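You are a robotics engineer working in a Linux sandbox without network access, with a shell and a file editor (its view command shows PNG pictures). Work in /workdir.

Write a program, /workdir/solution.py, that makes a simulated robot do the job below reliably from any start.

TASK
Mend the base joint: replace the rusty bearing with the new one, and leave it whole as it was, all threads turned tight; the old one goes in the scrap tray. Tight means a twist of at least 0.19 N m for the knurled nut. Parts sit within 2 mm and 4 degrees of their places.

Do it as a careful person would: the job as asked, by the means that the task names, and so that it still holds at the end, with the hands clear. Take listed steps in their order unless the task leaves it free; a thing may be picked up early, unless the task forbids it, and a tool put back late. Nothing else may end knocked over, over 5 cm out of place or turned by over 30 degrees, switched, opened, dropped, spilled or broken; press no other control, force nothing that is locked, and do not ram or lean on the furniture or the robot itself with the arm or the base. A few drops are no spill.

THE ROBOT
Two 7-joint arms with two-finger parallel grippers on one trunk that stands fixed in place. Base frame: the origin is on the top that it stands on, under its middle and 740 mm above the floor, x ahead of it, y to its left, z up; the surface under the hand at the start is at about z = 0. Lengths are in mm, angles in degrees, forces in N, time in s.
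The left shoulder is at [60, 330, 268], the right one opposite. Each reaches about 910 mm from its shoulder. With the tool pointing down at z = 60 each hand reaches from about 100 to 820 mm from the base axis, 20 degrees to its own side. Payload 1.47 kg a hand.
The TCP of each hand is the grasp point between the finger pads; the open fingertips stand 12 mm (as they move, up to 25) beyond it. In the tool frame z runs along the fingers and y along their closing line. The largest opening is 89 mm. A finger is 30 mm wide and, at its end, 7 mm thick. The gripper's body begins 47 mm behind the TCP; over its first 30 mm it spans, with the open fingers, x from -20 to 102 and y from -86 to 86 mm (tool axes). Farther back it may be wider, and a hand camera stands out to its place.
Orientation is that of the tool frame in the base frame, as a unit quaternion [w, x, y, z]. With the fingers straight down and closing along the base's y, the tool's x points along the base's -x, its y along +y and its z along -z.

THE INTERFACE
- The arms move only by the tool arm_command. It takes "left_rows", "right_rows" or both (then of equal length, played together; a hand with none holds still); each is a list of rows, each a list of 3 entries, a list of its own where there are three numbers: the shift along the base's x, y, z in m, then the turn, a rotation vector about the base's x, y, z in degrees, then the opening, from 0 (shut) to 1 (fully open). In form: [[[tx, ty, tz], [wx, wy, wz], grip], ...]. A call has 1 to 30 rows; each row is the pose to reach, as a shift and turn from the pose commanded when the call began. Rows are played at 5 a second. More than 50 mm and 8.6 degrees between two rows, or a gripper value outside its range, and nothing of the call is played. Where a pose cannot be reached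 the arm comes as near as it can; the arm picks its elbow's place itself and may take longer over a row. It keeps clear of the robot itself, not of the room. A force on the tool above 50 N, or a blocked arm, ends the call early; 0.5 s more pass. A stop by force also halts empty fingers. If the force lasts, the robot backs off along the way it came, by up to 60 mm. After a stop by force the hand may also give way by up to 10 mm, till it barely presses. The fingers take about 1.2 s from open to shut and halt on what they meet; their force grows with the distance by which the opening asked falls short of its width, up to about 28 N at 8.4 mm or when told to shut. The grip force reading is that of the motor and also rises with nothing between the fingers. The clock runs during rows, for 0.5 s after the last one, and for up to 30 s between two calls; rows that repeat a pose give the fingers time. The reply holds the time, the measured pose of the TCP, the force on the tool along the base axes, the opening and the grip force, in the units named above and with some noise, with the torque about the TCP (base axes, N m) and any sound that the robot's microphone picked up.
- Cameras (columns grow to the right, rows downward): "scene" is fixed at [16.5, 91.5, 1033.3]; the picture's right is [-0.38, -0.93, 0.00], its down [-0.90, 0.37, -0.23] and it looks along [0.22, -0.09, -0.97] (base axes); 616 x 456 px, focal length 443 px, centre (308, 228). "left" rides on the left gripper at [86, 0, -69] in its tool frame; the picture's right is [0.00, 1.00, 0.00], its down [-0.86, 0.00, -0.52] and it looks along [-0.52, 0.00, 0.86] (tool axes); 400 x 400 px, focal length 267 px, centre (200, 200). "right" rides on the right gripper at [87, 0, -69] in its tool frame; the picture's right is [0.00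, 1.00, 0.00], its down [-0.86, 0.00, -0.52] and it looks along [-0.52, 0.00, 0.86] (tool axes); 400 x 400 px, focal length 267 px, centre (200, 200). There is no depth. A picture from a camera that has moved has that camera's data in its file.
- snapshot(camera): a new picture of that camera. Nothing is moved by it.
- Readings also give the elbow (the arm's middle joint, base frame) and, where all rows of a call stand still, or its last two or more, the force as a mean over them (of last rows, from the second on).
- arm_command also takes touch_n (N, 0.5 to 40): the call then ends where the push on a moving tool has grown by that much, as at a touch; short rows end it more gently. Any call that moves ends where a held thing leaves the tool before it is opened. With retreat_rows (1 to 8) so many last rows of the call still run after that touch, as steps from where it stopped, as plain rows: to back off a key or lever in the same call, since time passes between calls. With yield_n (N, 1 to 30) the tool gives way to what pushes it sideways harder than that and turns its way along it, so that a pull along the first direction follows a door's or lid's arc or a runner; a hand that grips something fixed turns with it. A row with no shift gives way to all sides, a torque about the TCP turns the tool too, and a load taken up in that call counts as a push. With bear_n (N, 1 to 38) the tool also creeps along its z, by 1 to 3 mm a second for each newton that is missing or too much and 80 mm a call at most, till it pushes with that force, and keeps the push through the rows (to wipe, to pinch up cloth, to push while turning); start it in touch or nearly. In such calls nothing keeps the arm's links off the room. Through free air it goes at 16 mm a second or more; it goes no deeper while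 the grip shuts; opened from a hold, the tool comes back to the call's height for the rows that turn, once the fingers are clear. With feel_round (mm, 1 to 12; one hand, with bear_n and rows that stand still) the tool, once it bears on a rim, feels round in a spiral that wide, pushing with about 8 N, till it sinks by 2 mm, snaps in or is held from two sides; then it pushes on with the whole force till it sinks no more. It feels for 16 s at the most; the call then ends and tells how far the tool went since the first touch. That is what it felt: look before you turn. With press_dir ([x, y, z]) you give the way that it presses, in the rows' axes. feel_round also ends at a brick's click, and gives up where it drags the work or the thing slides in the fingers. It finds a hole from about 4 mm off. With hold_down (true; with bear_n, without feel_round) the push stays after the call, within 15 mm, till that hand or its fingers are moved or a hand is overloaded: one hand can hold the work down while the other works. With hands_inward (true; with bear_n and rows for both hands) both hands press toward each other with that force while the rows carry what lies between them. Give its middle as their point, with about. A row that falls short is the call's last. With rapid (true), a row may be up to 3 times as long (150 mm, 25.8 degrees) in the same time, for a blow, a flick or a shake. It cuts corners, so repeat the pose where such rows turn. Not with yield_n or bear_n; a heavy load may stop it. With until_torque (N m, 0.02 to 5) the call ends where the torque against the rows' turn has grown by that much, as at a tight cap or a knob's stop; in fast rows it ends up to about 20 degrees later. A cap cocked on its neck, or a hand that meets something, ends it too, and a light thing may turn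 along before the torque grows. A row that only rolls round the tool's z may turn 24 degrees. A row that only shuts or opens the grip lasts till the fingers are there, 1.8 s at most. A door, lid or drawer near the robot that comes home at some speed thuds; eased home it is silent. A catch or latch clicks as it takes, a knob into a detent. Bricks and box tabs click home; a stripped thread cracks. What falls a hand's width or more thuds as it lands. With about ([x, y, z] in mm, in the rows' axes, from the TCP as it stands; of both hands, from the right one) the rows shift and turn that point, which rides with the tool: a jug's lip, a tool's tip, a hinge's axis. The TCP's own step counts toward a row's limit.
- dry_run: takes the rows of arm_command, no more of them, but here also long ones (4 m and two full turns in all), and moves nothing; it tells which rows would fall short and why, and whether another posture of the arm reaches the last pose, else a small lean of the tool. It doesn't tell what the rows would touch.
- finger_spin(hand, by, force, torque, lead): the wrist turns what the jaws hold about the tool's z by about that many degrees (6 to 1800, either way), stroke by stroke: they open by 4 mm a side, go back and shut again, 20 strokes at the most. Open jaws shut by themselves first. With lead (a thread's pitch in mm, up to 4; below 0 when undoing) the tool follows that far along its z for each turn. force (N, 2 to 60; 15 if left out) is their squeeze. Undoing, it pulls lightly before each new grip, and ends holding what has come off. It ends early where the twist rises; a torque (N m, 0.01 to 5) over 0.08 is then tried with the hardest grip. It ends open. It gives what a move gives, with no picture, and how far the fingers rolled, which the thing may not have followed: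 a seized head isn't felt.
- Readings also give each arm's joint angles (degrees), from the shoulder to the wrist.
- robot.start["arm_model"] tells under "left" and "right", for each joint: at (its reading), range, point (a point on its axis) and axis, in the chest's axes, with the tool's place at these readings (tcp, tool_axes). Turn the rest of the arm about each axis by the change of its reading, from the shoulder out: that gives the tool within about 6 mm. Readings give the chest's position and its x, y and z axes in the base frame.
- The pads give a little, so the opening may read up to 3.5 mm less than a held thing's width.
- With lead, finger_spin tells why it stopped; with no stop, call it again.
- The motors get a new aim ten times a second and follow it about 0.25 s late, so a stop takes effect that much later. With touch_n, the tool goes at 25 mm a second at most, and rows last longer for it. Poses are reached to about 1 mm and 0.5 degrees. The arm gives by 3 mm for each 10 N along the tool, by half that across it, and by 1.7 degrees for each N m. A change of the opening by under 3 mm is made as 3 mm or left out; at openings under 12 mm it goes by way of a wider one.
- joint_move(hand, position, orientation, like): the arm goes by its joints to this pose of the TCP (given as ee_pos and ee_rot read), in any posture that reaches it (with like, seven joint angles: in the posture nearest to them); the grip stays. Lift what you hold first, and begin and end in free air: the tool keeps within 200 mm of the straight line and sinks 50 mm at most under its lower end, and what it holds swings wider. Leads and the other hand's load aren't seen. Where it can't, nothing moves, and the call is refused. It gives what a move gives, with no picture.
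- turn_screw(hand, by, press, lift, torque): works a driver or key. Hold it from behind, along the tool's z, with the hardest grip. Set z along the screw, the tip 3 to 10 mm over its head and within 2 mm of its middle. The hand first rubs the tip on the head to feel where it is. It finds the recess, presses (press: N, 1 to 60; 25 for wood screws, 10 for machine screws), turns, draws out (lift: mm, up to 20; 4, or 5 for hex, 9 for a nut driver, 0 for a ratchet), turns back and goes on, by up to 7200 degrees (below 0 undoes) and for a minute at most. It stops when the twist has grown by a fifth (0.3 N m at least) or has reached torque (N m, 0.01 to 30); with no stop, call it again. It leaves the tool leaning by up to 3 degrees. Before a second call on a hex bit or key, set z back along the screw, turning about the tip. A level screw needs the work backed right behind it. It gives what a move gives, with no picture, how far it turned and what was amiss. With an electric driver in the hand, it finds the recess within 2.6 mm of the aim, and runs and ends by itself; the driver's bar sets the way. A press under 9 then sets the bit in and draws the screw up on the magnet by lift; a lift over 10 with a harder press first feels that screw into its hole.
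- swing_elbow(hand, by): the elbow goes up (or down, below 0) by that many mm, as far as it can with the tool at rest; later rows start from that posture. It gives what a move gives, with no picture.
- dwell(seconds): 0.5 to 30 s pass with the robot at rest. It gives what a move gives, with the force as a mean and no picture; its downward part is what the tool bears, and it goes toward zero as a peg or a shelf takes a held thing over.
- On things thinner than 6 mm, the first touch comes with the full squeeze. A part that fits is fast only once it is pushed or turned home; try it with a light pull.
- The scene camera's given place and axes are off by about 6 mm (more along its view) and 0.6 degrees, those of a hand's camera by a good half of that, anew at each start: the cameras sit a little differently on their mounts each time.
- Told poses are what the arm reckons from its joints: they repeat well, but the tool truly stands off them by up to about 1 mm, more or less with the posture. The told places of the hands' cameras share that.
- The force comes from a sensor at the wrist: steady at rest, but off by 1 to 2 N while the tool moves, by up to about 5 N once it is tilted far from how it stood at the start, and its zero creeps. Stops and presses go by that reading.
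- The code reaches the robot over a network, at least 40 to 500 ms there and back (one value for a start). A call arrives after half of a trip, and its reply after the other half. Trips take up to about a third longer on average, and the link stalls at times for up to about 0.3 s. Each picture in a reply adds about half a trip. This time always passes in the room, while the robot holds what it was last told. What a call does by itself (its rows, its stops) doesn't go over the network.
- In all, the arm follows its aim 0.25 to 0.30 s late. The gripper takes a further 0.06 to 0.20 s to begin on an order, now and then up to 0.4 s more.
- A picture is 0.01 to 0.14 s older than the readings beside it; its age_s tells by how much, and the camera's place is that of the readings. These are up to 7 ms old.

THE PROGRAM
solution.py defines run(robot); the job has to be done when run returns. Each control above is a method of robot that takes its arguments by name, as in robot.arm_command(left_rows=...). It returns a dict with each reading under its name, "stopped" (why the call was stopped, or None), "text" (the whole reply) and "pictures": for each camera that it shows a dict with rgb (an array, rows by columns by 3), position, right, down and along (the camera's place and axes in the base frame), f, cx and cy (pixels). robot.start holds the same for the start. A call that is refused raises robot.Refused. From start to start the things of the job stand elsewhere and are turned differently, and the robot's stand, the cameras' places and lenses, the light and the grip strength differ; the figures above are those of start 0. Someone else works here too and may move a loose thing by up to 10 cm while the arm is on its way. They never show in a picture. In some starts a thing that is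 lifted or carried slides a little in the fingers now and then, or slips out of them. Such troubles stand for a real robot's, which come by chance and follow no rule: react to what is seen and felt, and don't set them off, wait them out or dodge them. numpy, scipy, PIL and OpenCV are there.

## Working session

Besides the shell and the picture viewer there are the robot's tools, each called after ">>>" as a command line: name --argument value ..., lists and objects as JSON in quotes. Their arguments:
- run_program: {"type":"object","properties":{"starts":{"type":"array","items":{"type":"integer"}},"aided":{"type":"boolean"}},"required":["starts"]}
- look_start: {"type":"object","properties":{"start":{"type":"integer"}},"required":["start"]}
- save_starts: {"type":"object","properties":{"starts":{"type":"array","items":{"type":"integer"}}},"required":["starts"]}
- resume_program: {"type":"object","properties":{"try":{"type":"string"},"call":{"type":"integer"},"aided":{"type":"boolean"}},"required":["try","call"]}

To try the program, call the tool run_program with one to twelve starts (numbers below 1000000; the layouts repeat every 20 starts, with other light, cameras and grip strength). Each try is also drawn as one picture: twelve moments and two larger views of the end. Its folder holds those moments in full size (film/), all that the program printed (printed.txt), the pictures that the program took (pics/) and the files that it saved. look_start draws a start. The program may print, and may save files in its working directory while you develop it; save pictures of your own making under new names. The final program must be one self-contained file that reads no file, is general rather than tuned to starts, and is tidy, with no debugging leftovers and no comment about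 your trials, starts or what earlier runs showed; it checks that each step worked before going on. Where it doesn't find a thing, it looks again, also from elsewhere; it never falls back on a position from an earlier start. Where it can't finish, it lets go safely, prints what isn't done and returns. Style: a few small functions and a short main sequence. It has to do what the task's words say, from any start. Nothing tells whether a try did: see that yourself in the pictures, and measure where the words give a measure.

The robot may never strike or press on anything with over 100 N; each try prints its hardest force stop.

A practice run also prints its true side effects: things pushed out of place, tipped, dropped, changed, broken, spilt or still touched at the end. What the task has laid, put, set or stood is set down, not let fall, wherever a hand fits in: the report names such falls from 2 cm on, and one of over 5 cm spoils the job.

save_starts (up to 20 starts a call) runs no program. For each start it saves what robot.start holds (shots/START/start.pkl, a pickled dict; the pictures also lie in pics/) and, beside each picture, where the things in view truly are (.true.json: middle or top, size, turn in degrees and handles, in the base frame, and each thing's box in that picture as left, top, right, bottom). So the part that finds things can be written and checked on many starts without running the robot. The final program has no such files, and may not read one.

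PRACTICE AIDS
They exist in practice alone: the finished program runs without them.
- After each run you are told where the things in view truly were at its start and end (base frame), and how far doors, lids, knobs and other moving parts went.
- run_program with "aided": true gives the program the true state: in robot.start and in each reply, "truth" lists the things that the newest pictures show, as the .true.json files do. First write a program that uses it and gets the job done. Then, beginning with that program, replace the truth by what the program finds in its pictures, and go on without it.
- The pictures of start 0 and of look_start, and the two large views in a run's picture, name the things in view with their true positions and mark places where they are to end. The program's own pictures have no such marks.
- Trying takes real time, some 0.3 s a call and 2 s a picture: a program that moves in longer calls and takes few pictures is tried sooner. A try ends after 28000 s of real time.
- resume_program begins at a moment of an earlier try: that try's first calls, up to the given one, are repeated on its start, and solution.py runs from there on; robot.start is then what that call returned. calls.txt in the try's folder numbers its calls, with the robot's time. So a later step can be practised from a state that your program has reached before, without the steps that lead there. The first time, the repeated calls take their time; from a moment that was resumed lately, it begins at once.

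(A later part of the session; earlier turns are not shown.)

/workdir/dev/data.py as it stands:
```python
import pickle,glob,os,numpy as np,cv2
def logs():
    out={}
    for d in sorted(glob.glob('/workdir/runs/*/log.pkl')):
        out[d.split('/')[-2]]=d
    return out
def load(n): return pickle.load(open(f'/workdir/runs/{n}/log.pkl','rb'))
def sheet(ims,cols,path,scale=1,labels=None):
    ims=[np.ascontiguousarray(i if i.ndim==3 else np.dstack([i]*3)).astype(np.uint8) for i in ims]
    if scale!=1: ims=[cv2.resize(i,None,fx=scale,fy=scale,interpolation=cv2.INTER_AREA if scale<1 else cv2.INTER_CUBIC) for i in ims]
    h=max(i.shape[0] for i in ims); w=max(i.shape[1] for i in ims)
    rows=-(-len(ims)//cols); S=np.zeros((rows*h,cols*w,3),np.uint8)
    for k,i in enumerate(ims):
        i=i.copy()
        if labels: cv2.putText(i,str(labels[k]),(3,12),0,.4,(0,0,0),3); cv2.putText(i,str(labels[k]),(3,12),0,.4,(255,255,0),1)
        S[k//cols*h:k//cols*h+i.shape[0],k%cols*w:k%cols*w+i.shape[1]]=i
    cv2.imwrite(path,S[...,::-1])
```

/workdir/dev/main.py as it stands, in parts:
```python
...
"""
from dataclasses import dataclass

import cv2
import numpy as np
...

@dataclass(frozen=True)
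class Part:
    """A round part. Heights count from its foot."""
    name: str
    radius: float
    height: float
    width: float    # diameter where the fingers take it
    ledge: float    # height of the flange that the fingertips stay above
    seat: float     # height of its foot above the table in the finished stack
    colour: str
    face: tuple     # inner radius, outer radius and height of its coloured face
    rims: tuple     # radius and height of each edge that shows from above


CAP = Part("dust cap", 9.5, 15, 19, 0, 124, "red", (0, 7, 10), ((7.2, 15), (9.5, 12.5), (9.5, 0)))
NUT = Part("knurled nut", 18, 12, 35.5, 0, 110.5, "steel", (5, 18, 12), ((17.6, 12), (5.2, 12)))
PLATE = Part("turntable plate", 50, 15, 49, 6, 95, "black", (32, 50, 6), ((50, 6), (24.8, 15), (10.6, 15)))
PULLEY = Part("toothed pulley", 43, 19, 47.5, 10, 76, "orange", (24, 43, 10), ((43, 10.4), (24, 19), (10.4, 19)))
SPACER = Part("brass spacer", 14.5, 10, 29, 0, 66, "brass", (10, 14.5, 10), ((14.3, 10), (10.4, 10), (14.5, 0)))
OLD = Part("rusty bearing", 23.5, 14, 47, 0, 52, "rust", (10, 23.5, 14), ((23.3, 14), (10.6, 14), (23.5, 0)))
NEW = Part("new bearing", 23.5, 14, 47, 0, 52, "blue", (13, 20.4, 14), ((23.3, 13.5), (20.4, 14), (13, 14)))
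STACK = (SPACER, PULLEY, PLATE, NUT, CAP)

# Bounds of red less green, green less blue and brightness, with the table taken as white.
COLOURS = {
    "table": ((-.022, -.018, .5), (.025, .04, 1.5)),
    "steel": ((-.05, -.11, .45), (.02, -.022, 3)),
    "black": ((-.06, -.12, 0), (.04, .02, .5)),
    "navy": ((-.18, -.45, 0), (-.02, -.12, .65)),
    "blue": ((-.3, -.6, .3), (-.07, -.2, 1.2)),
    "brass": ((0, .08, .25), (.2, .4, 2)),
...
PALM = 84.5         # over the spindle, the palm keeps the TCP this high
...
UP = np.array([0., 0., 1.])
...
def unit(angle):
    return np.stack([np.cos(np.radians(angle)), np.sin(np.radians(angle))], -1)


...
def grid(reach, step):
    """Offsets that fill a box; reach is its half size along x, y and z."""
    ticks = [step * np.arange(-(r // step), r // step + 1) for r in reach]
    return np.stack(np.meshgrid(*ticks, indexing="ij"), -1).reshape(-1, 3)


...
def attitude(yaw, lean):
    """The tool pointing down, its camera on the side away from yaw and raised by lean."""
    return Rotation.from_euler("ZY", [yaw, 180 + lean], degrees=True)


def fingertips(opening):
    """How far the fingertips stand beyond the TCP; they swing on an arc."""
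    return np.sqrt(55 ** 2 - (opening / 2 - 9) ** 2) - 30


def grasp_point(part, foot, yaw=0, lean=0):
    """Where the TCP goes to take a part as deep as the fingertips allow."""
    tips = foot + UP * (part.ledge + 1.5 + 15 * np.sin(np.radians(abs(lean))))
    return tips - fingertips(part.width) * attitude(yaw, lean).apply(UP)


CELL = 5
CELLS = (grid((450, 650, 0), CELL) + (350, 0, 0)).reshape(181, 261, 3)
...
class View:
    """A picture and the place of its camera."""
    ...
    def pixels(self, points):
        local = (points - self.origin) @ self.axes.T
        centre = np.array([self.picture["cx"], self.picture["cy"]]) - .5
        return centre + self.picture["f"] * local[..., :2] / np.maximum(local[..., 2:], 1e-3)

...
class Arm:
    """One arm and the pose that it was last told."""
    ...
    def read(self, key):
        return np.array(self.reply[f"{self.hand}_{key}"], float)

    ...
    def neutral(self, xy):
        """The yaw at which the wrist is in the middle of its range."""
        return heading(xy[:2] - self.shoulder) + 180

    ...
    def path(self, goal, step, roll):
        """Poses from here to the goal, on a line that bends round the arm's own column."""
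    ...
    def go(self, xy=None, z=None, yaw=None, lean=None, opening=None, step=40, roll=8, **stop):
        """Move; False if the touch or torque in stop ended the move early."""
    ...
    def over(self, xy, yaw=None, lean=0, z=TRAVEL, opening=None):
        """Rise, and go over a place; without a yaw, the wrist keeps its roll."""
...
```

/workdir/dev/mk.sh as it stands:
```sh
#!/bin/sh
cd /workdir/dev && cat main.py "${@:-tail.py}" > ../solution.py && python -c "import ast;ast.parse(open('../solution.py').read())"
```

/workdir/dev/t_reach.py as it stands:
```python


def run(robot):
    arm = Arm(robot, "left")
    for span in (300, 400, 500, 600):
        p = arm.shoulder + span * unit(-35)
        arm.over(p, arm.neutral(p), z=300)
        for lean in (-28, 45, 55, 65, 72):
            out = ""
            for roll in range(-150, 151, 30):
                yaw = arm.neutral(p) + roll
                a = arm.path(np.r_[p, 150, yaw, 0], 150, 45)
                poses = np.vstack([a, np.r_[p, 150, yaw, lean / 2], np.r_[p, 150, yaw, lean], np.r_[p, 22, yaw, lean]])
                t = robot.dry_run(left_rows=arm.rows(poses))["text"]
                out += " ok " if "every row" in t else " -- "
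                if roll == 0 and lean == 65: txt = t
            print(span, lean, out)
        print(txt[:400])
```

>>> run_program --starts '[2]'

```text
start 2: the program crashed; ended at 21 s after 58 calls; force stops 1, the hardest at 50 N; side effects: none; picture: runs/019_start2/film.png
truly, at the start (base frame, mm): new bearing middle [552.0, 243.0, 7.0], turned -97.0 degrees; toothed pulley middle [347.0, 191.0, 88.0], turned -135.0 degrees; turntable plate middle [347.0, 191.0, 103.0], turned -135.0 degrees; knurled nut middle [347.0, 191.0, 117.0], turned -135.0 degrees; dust cap middle [347.0, 191.0, 132.0], turned -135.0 degrees; joint scrap top [190.0, 51.0, 4.0], turned -156.0 degrees; base joint leaflet middle [522.0, -38.0, 133.0], turned -139.0 degrees; scrap tray middle [190.0, 51.0, 11.0], turned -156.0 degrees
truly, at the end (base frame, mm): new bearing middle [552.0, 243.0, 7.0], turned -97.0 degrees; toothed pulley middle [347.0, 191.0, 88.0], turned -135.0 degrees; turntable plate middle [347.0, 191.0, 103.0], turned -135.0 degrees; knurled nut middle [347.0, 191.0, 117.0], turned -135.0 degrees; joint scrap top [190.0, 51.0, 4.0], turned -156.0 degrees; base joint leaflet middle [522.0, -38.0, 133.0], turned -139.0 degrees; scrap tray middle [190.0, 51.0, 11.0], turned -156.0 degrees
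300 -28  ok  ok  ok  --  --  --  --  ok  ok  ok  ok 
300 45  --  ok  ok  ok  ok  --  ok  ok  ok  --  -- 
300 55  --  ok  ok  ok  --  --  --  ok  ok  --  -- 
300 65  --  ok  ok  ok  --  --  --  ok  ok  --  -- 
300 72  --  ok  ok  ok  --  --  --  ok  ok  --  -- 
left hand would fall short: row 3, 4 (row 3: joint 4 at its end (1 is at the shoulder); short by 1.0 mm and 28.0 degrees; no clear posture reaches the last pose from here; it does with the tool turned by [10.0, -7.0, 27.0] degrees about the base axes)
Traceback (most recent call last):
  File "solution.py", line 821, in run
    arm.over(p, arm.neutral(p), z=300)
    ~~~~~~~~^^^^^^^^^^^^^^^^^^^^^^^^^^
  File "solution.py", line 452, in over
    self.go(xy, max(z, self.aim[2]) if self.aim[2] > LOOKOUT - 5 > z else z, yaw, lean, opening, step=35)
    ~~~~~~~^^^^^^^^^^^^^^^^^^^^^^^^^^^^^^^^^^^^^^^^^^^^^^^^^^^^^^^^^^^^^^^^^^^^^^^^^^^^^^^^^^^^^^^^^^^^^^
  File "solution.py", line 430, in go
    raise Setback(f"the {self.hand} arm did not get there: {stopped or 'out of reach'}")
<run_path>.Setback: the left arm did not get there: stopped in row 3 (right hand): the force on the tool passed its limit at 50 N (the readings are from after the stop) (hand on the other arm); the commanded pose is now the measured one
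```

```bash
cd /workdir/dev && python - <<'E'
import pickle,numpy as np
from data import *
ims=[];lab=[]
for k in range(20):
    if k==9: continue
    s=pickle.load(open(f'../shots/{k}/start.pkl','rb'))
    ims.append(s['pictures']['scene']['rgb']);lab.append(k)
    print(k,s['left_ee_pos'],s['right_ee_pos'],end=' | ')
sheet(ims,5,'/tmp/sc.png',.45,lab)
E
python - <<'E'
s=open('/workdir/dev/t_reach.py').read()
s=s.replace('''    for span in''','''    other = Arm(robot, "right")
    other.go(other.shoulder + 230 * unit(0), 600, 180); print(other.reply["right_joint angles"], other.reply["right_elbow"])
    for span in''').replace("arm.over(p, arm.neutral(p), z=300)","arm.over(p, arm.neutral(p), z=330)").replace("unit(-35)","unit(-10)")
open('/workdir/dev/t_reach.py','w').write(s)
E
./mk.sh t_reach.py
```

```text
0 [387.4, 253.1, 314.1] [456.1, -77.3, 382.7] | 1 [235.2, 690.1, 379.3] [463.2, -3.8, 366.0] | 2 [420.5, 438.1, 388.6] [390.8, 29.2, 317.3] | 3 [407.7, 218.6, 325.3] [358.8, -156.8, 383.9] | 4 [387.1, 253.7, 381.1] [384.0, -77.4, 369.8] | 5 [354.7, 166.3, 338.6] [373.6, -119.2, 365.2] | 6 [364.9, 142.3, 386.1] [360.5, -154.3, 351.6] | 7 [372.4, 122.2, 357.2] [342.0, -191.0, 401.1] | 8 [332.5, 207.2, 384.7] [374.6, -114.2, 356.0] | 10 [364.4, 144.2, 332.2] [354.7, -165.4, 355.3] | 11 [353.8, 167.0, 413.9] [368.6, -131.8, 402.1] | 12 [331.4, 207.8, 423.3] [373.0, -119.0, 412.6] | 13 [384.5, 545.3, 355.2] [390.2, 32.6, 356.2] | 14 [406.2, 221.6, 327.9] [365.0, -142.1, 386.3] | 15 [461.6, 466.6, 404.2] [462.4, 21.5, 348.3] | 16 [352.2, 170.3, 368.0] [372.0, -122.3, 383.3] | 17 [345.1, 477.5, 348.5] [316.1, 50.6, 377.2] | 18 [385.1, 256.6, 341.4] [378.0, -103.9, 385.4] | 19 [368.0, 442.0, 390.9] [462.3, -21.1, 325.8] | 
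```

View /tmp/sc.png

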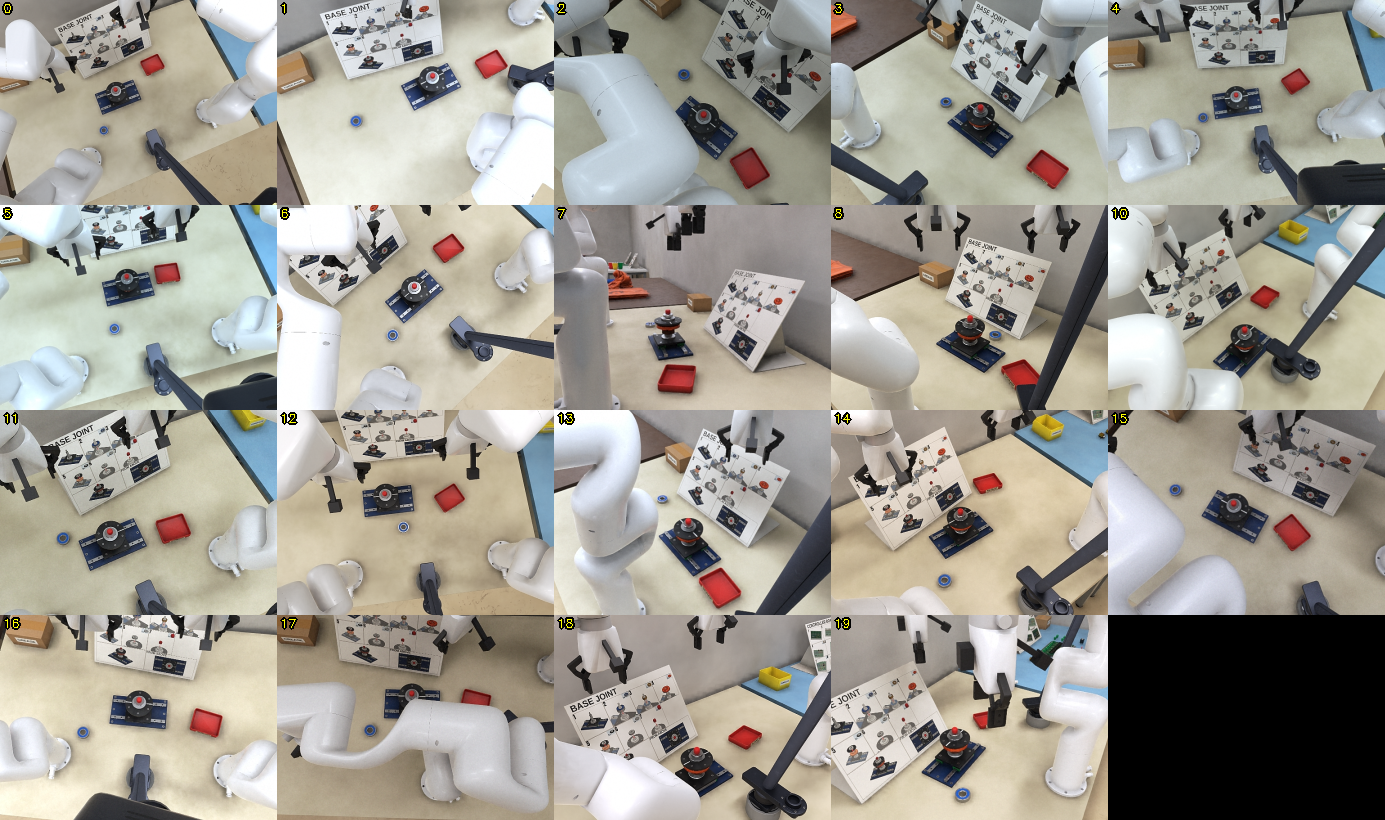

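>>> run_program --starts '[2]' --aided true

```text
start 2: the program ran to its end; ended at 68 s after 225 calls; force stops 0; side effects: none; picture: runs/020_start2/film.png
truly, at the start (base frame, mm): new bearing middle [552.0, 243.0, 7.0], turned -97.0 degrees; toothed pulley middle [347.0, 191.0, 88.0], turned -135.0 degrees; turntable plate middle [347.0, 191.0, 103.0], turned -135.0 degrees; knurled nut middle [347.0, 191.0, 117.0], turned -135.0 degrees; dust cap middle [347.0, 191.0, 132.0], turned -135.0 degrees; joint scrap top [190.0, 51.0, 4.0], turned -156.0 degrees; base joint leaflet middle [522.0, -38.0, 133.0], turned -139.0 degrees; scrap tray middle [190.0, 51.0, 11.0], turned -156.0 degrees
truly, at the end (base frame, mm): new bearing middle [552.0, 243.0, 7.0], turned -97.0 degrees; toothed pulley middle [347.0, 191.0, 88.0], turned -135.0 degrees; turntable plate middle [347.0, 191.0, 103.0], turned -135.0 degrees; knurled nut middle [347.0, 191.0, 117.0], turned -135.0 degrees; dust cap middle [347.0, 191.0, 132.0], turned -135.0 degrees; joint scrap top [190.0, 51.0, 4.0], turned -156.0 degrees; base joint leaflet middle [522.0, -38.0, 133.0], turned -139.0 degrees; grease carton middle [909.0, 322.0, 40.0], turned -139.0 degrees
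[3.7, -19.8, -2.1, 68.2, -0.7, 131.8, 1.3] [10.9, -335.0, 562.2]
300 -28  ok  ok  ok  ok  ok  ok  ok  ok  ok  ok  ok 
300 45  ok  ok  ok  ok  ok  --  ok  ok  ok  ok  ok 
300 55  ok  ok  ok  ok  --  --  --  ok  ok  ok  ok 
300 65  ok  ok  ok  ok  --  --  --  ok  ok  ok  ok 
300 72  ok  ok  ok  ok  --  --  --  ok  ok  ok  ok 
left hand would fall short: row 4, 5 (row 4: joint 4 at its end (1 is at the shoulder); short by 0.0 mm and 28.0 degrees; no clear posture reaches the last pose from here; it does with the tool turned by [12.0, -2.0, 27.0] degrees about the base axes)
400 -28  ok  ok  ok  ok  ok  ok  ok  ok  ok  ok  ok 
400 45  ok  ok  ok  ok  ok  ok  ok  ok  ok  ok  ok 
400 55  ok  ok  ok  ok  ok  ok  ok  ok  ok  ok  ok 
400 65  ok  ok  ok  ok  ok  ok  ok  ok  ok  ok  ok 
400 72  ok  ok  ok  ok  ok  --  ok  ok  ok  ok  ok 
every row is in reach
500 -28  ok  ok  ok  ok  ok  ok  ok  ok  ok  ok  ok 
500 45  ok  ok  ok  ok  ok  ok  ok  ok  ok  ok  ok 
500 55  ok  ok  ok  ok  ok  ok  ok  ok  ok  ok  ok 
500 65  --  ok  ok  ok  ok  ok  ok  ok  ok  ok  -- 
500 72  --  ok  ok  ok  ok  ok  ok  ok  ok  ok  -- 
every row is in reach
600 -28  ok  ok  ok  ok  ok  --  ok  ok  ok  ok  ok 
600 45  --  ok  ok  ok  ok  ok  ok  ok  ok  ok  -- 
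600 55  --  --  ok  ok  ok  ok  ok  ok  ok  --  -- 
600 65  --  --  ok  ok  ok  ok  ok  ok  ok  --  -- 
600 72  --  --  ok  ok  ok  ok  ok  ok  ok  --  -- 
every row is in reach
```

```bash
cd /workdir/dev && python - <<'E'
import pickle,numpy as np
for k in range(20):
    if k==9: continue
    s=pickle.load(open(f'../shots/{k}/start.pkl','rb'))
    print(k,np.round(s['pictures']['scene']['position']).astype(int),np.round(s['left_elbow']).astype(int),np.round(s['right_elbow']).astype(int),s['chest position'])
E
cat ../shots/7/pics/*scene.true.json | head -c 1500; echo; grep -n "truth" ../runs/018_start1/out.txt | head -2
```

```text
0 [  16   92 1033] [  5 440 539] [ 101 -303  562] [-0.1, 0.1, 268.1]
1 [ 294  479 1100] [ 87 296 562] [ 140 -274  549] [0.1, 0.1, 268.1]
2 [ 59 240 960] [ 48 250 554] [ 102 -285  559] [-0.0, 0.1, 268.0]
3 [-105 -354  858] [ 14 383 557] [  40 -426  549] [0.0, 0.1, 268.1]
4 [ -72   88 1011] [ 56 494 516] [  51 -339  565] [0.0, -0.2, 268.0]
5 [-69  84 987] [ 24 433 545] [  41 -382  561] [0.0, 0.0, 268.2]
6 [  46  223 1017] [ 43 409 554] [  28 -417  551] [-0.0, -0.3, 267.9]
7 [ 122 -830  353] [ 24 365 561] [  28 -453  537] [0.1, -0.0, 268.1]
8 [-406  176  625] [ 13 466 529] [  43 -379  561] [-0.0, 0.2, 267.9]
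10 [-206  448  823] [ 26 404 554] [  31 -437  544] [-0.2, -0.2, 268.0]
11 [-59  80 994] [ 36 424 549] [  44 -390  559] [-0.0, 0.0, 268.0]
12 [  99   48 1034] [ 27 465 531] [  48 -374  562] [0.0, -0.0, 268.0]
13 [-278   80  722] [ 50 283 562] [ 105 -282  558] [0.1, 0.0, 268.1]
14 [-194  380  850] [ 80 490 518] [  36 -400  556] [-0.3, 0.0, 268.0]
15 [ 41 214 987] [ 91 280 560] [ 149 -263  544] [-0.1, 0.2, 267.9]
16 [ -88    4 1012] [ 40 451 539] [  43 -384  560] [0.2, -0.1, 268.1]
17 [  93  410 1053] [ 10 220 540] [  80 -299  563] [0.1, -0.2, 268.1]
18 [-312  494  682] [ 67 523 495] [  49 -365  563] [0.0, -0.0, 268.1]
19 [515 859 658] [ 11 232 545] [ 127 -284  555] [-0.0, 0.1, 268.1]
{"time_s": 0.0, "things": [{"name": "new bearing", "centre": [283.0, 228.0, 7.0], "size": [47.0, 47.0, 14.0], "yaw": -124.0, "tilt": 0, "foot_top_z": [0.0, 14.0], "box": [203, 260, 226, 274]}, {"name": "toothed pulley", "centre": [310.0, -20.0, 88.0], "size": [86.0, 86.0, 24.0], "yaw": -90.0, "tilt": 0, "foot_top_z": [76.0, 100.0], "box": [227, 264, 280, 278]}, {"name": "turntable plate", "centre": [310.0, -20.0, 103.0], "size": [100.0, 100.0, 15.0], "yaw": -90.0, "tilt": 0, "foot_top_z": [95.0, 110.0], "box": [223, 247, 284, 269]}, {"name": "knurled nut", "centre": [310.0, -20.0, 117.0], "size": [36.0, 36.0, 12.0], "yaw": -90.0, "tilt": 0, "foot_top_z": [111.0, 123.0], "box": [242, 240, 265, 251]}, {"name": "dust cap", "centre": [310.0, -20.0, 132.0], "size": [19.0, 19.0, 15.0], "yaw": -90.0, "tilt": 0, "foot_top_z": [124.0, 139.0], "box": [247, 232, 259, 243]}, {"name": "rusty bearing", "centre": [310.0, -20.0, 59.0], "size": [47.0, 47.0, 14.0], "yaw": -90.0, "tilt": 0, "foot_top_z": [52.0, 66.0], "box": [240, 277, 268, 289]}, {"name": "joint scrap", "top": [277.0, -267.0, 4.0], "size": [104.0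, 84.0], "yaw": -115.0}, {"name": "base joint leaflet", "centre": [596.0, -88.0, 133.0], "size": [420.0, 193.0, 265.0], "yaw": -91.0, "tilt": 0, "foot_top_z": [0.0, 265.0], "box": [331, 142, 561, 374]}, {"name": "scrap tray", "centre": [277.0, -267.0, 11.0], "size": [110.0, 90.0, 22.0], "yaw": -115.0, "tilt": 0, "foot_top_z": [0.0, 22.0], "box": [230, 354, 316, 419]}]}
```

```bash
cd /workdir/dev && cp main.py main_v1.py && python - <<'E'
import pickle,numpy as np,cv2
from data import *
import main as M
ims=[];lab=[]
for run in ['018_start1','018_start14','016_start13','016_start8','016_start0','016_start14','015_start0','015_start8','014_start0','015_start13','015_start14']:
    try: L=load(run)
    except Exception: continue
    seen={}
    for k,l in enumerate(L):
        for t in l.get('truth') or []:
            if t.get('tilt',0)>3 and t['centre'][2]<60:
                v=M.View(l['pic'],l.get('mount',np.zeros(6)))
                p=v.pixels(np.array(t['centre'])); d=np.linalg.norm(v.origin-t['centre'])
                key=(t['name'],t['tilt']//20)
                if d<420 and (40<p).all() and (p<360).all() and seen.get(key,0)<3:
                    seen[key]=seen.get(key,0)+1
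                    r=int(max(t['size'])*.9*267/d)+4
                    ims.append(cv2.resize(cv2.getRectSubPix(l['pic']['rgb'],(2*r,2*r),tuple(p)),(130,130),interpolation=cv2.INTER_CUBIC)); lab.append(f"{run[1:3]}/{run[9:]}#{k} {t['tilt']}")
print(len(ims)); sheet(ims[:40],10,'/tmp/s.png',1,lab)
E
```

```text
18
```

View /tmp/s.png

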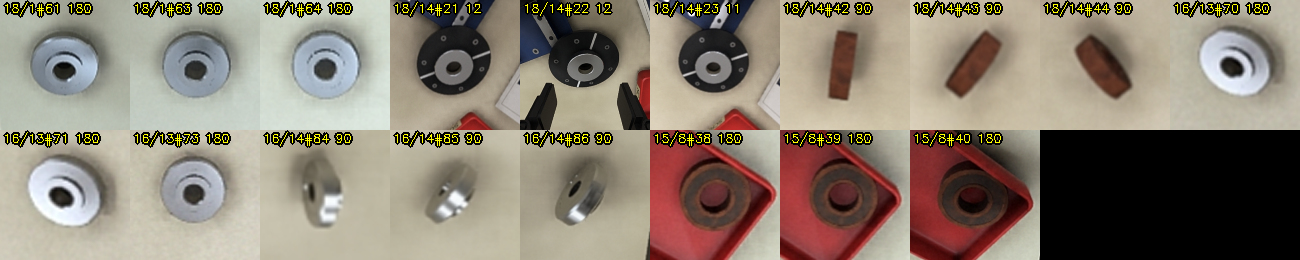

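```bash
cd /workdir/dev && python - <<'E'
s=open('main.py').read()
def rep(a,b):
    global s
    assert s.count(a)==1,(s.count(a),a)
    s=s.replace(a,b)
def block(start,end,new):
    global s
    i=s.index(start); j=s.index(end,i)
    s=s[:i]+new+s[j:]
block('@dataclass(frozen=True)','STACK = ','''@dataclass(frozen=True)
class Part:
    """A round part. Heights count from its foot."""
    name: str
    radius: float
    height: float
    width: float    # diameter where the fingers take it
    band: tuple     # from what height to what height it has that diameter
    seat: float     # height of its foot above the table in the finished stack
    colour: str
    face: tuple     # inner radius, outer radius and height of its coloured face
    top: tuple      # radius and height of each edge that shows from above, the outermost first
    bottom: tuple   # the same from below


CAP = Part("dust cap", 9.5, 15, 19, (0, 12.5), 124, "red", (0, 7, 10),
           ((9.5, 12.5), (7.2, 15)), ((9.5, 0), (5.5, 0)))
NUT = Part("knurled nut", 18, 12, 35.5, (4, 12), 110.5, "steel", (5, 18, 12),
           ((17.6, 12), (5.2, 12)), ((17.6, 4), (9.3, 0), (5.2, 0)))
PLATE = Part("turntable plate", 50, 15, 49, (6, 15), 95, "black", (32, 50, 6),
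             ((50, 6), (24.8, 15), (10.6, 15)), ((50, 0), (10.6, 0)))
PULLEY = Part("toothed pulley", 43, 19, 47.5, (10, 19), 76, "orange", (24, 43, 10),
              ((43, 10.4), (24, 19), (10.4, 19)), ((43, 0), (10.4, 0)))
SPACER = Part("brass spacer", 14.5, 10, 29, (0, 10), 66, "brass", (10, 14.5, 10),
              ((14.4, 10), (10.4, 10)), ((14.4, 0), (10.4, 0)))
OLD = Part("rusty bearing", 23.5, 14, 47, (0, 14), 52, "rust", (10, 23.5, 14),
           ((23.4, 14), (10.6, 14)), ((23.4, 0), (10.6, 0)))
NEW = Part("new bearing", 23.5, 14, 47, (0, 14), 52, "blue", (13, 20.4, 14),
           ((23.3, 13.5), (20.4, 14), (13, 14)), ((23.3, .5), (20.4, 0), (13, 0)))
''')
rep('''STACK = (SPACER, PULLEY, PLATE, NUT, CAP)
''','''STACK = (SPACER, PULLEY, PLATE, NUT, CAP)
KEYED = (PULLEY, PLATE)     # flanged parts, whose turn about the spindle matters
RINGS = (SPACER, OLD, NEW)  # parts that are the same on both sides
''')
rep("from dataclasses import dataclass\n","from dataclasses import dataclass\nfrom functools import cache\n")
block('def grasp_point(','CELL = 5','''def up_in_tool(angle):
    """In the tool's axes, the direction that is upward when the tool leans by angle."""
    return attitude(0, angle).inv().apply(UP)


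def resting_height(part, slant):
    """Height of a part's foot when it touches the ground with its axis at this slant."""
    return max(r * abs(unit(slant)[1]) - h * unit(slant)[0] for r, h in part.top + part.bottom)


@cache
def best_hold(part, slant=0, lean=0, turn=0):
    """Where a part's foot should lie in the tool's axes: well between the pads, with the fingertips off the ground.

    The part's axis slants as a tool that leans by slant; the tool takes it at lean and sets it down turn further on.
    """
    tips, axis = fingertips(part.width), up_in_tool(lean - slant)
    feet = grid((25, 0, 30), .5) + tips * UP
    band = feet[:, None] + np.linspace(*part.band, 7)[:, None] * axis
    inset = np.clip(np.minimum(15 - abs(band[..., 0]), tips - band[..., 2]), 0, 6).mean(1)
    corners = np.array([(-15, 0, tips), (15, 0, tips)]) - feet[:, None]
    before, after = ((corners @ up_in_tool(lean + t)).min(1) + resting_height(part, slant + t) for t in (0, turn))
    if part in KEYED:
        before = np.minimum(before, (corners @ axis).min(1) - part.band[0])
    merit = inset - 10 * np.maximum(1.5 - before, 0) - .5 * np.maximum(1 - after, 0) - .02 * abs(band[:, 3, 0])
    return feet[(merit + .01 * feet[:, 2]).argmax()]


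def grip_height(part):
    """Height of the TCP that takes the part from above in its place in the stack."""
    return max(PALM, part.seat + best_hold(part)[2])


''')
open('main.py','w').write(s)
E
python - <<'E'
import sys; sys.path.insert(0,'/workdir/dev')
import re
s=open('/workdir/dev/main.py').read()
exec(s[:s.index('CELL = 5')])
np.set_printoptions(precision=1,suppress=True)
for p in (CAP,NUT,SPACER,OLD,PLATE,PULLEY):
    print(p.name,round(grip_height(p),1),round(fingertips(p.width),1))
    for sl,l,t in [(0,0,0),(0,-20,0),(12,12,-12),(90,45,-65),(-90,-20,65),(180,62,-82),(-180,-20,82),(180,45,-65),(90,0,0)]:
        if p in KEYED and abs(sl)>20: continue
        f=best_hold(p,sl,l,t); tips=fingertips(p.width); ax=up_in_tool(l-sl)
        band=f+np.linspace(*p.band,5)[:,None]*ax
        c=np.array([(-15,0,tips),(15,0,tips)])-f
        print('   ',(sl,l,t),f[[0,2]],'inset',np.minimum(15-abs(band[:,0]),tips-band[:,2]),'clear',np.array([(c@up_in_tool(l+k)).min()+resting_height(p,sl+k) for k in (0,t)]))
E
```

```text
dust cap 150.5 25.0
    (0, 0, 0) [ 0.  26.5] inset [-1.5  1.6  4.8  7.9 11. ] clear [1.5 1.5]
    (0, -20, 0) [12.5 27.5] inset [-2.5  0.4  3.4  5.7  6.8] clear [1.5 1.5]
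    (12, 12, -12) [-8.5 26. ] inset [-1.   2.1  5.2  6.5  6.5] clear [1.6 1. ]
    (90, 45, -65) [-1.5 27.5] inset [-2.5 -0.3  1.9  4.1  4.7] clear [1.7 0.7]
    (-90, -20, 65) [-9.5 25.5] inset [-0.5  0.6  1.6  2.7  3.8] clear [1.6 0.5]
    (180, 62, -82) [-3.5 18. ] inset [7.  5.5 4.1 2.6 0.5] clear [ 1.6 -1.8]
    (-180, -20, 82) [-6.5 18.5] inset [ 6.5  3.6  0.6 -2.3 -5.2] clear [1.5 0.6]
    (180, 45, -65) [-3.5 17.5] inset [ 7.5  5.3  3.1  0.9 -1.3] clear [1.6 0.5]
    (90, 0, 0) [ 6. 19.] inset [6. 6. 6. 6. 6.] clear [3.5 3.5]
knurled nut 136.3 24.3
    (0, 0, 0) [ 0.  25.8] inset [ 2.5  4.5  6.5  8.5 10.5] clear [1.5 1.5]
    (0, -20, 0) [12.5 26.8] inset [1.3 3.1 5.  5.9 6.6] clear [1.5 1.5]
    (12, 12, -12) [-8.5 25.3] inset [3.  5.  6.5 6.5 6.5] clear [1.6 1. ]
    (90, 45, -65) [ 7.  23.8] inset [3.3 4.7 6.2 7.6 9. ] clear [1.7 0.7]
    (-90, -20, 65) [-14.5  20.8] inset [4.3 5.6 6.2 6.9 7.6] clear [4.2 1.1]
    (180, 62, -82) [-6.5 18.3] inset [ 4.1  3.2  1.4 -0.3 -2.1] clear [1.7 6.1]
    (-180, -20, 82) [ 1.  18.3] inset [ 2.2  0.4 -1.5 -3.4 -5.3] clear [1.6 2.2]
    (180, 45, -65) [-7.5 17.3] inset [ 4.2  2.8  1.3 -0.1 -1.5] clear [1.7 6.7]
    (90, 0, 0) [ 8.  18.3] inset [6. 6. 6. 6. 6.] clear [11.6 11.6]
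brass spacer 92.2 24.7
    (0, 0, 0) [ 0.  26.2] inset [-1.5  1.   3.5  6.   8.5] clear [1.5 1.5]
    (0, -20, 0) [12.5 27.2] inset [-2.5 -0.2  2.2  4.5  5.9] clear [1.5 1.5]
    (12, 12, -12) [-3.5 25.7] inset [-1.   1.5  4.   6.5  9. ] clear [1.6 1. ]
    (90, 45, -65) [ 2.  23.7] inset [1.  2.8 4.5 6.3 8.1] clear [1.7 0.7]
    (-90, -20, 65) [-11.5  20.7] inset [3.5 4.9 5.7 6.6 7.4] clear [1.6 0.8]
    (180, 62, -82) [-8.5 19.2] inset [ 5.5  4.3  2.1 -0.1 -2.3] clear [1.7 2.4]
    (-180, -20, 82) [ 0.  21.2] inset [ 3.5  1.2 -1.2 -3.5 -5.9] clear [1.6 0.8]
    (180, 45, -65) [-9.  18.7] inset [ 6.   4.2  2.5  0.7 -1.1] clear [1.5 3.4]
    (90, 0, 0) [ 5.  18.7] inset [6. 6. 6. 6. 6.] clear [8.4 8.4]
rusty bearing 84.5 23.1
    (0, 0, 0) [ 0.  24.6] inset [-1.5  2.   5.5  9.  12.5] clear [1.5 1.5]
    (0, -20, 0) [12.5 25.6] inset [-2.5  0.8  4.1  6.1  7.3] clear [1.5 1.5]
    (12, 12, -12) [ 0.  24.1] inset [-1.   2.5  6.   9.5 13. ] clear [2.7 1. ]
    (90, 45, -65) [ 5.5 17.1] inset [ 6.   8.5 10.9 13.1 10.6] clear [4.7 1. ]
    (-90, -20, 65) [-8.5 17.1] inset [ 6.   7.2  8.4  9.6 10.3] clear [9.7 1.1]
    (180, 62, -82) [-5.  15.6] inset [ 7.5  5.9  3.8  0.7 -2.4] clear [ 1.6 11.2]
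    (-180, -20, 82) [ 6.  13.1] inset [ 9.   6.7  3.4  0.1 -3.2] clear [1.5 1.9]
    (180, 45, -65) [-6.  14.6] inset [ 8.5  6.   3.6  1.1 -1.4] clear [ 1.6 12. ]
    (90, 0, 0) [ 7.  17.1] inset [6. 6. 6. 6. 6.] clear [17.4 17.4]
turntable plate 125.3 22.8
    (0, 0, 0) [ 0.  30.3] inset [-1.5  0.8  3.   5.2  7.5] clear [7.5 7.5]
    (0, -20, 0) [15.  30.8] inset [-2.4 -0.2  1.9  4.   5.1] clear [7.5 7.5]
    (12, 12, -12) [ 0.  30.3] inset [-1.5  0.8  3.   5.2  7.5] clear [14.6  7.5]
toothed pulley 110.5 23.0
    (0, 0, 0) [ 0.  34.5] inset [-1.5  0.8  3.   5.2  7.5] clear [11.5 11.5]
    (0, -20, 0) [16. 35.] inset [-2.6 -0.5  1.6  3.7  5.5] clear [11.6 11.6]
    (12, 12, -12) [ 0.  34.5] inset [-1.5  0.8  3.   5.2  7.5] clear [17.1 11.5]
```

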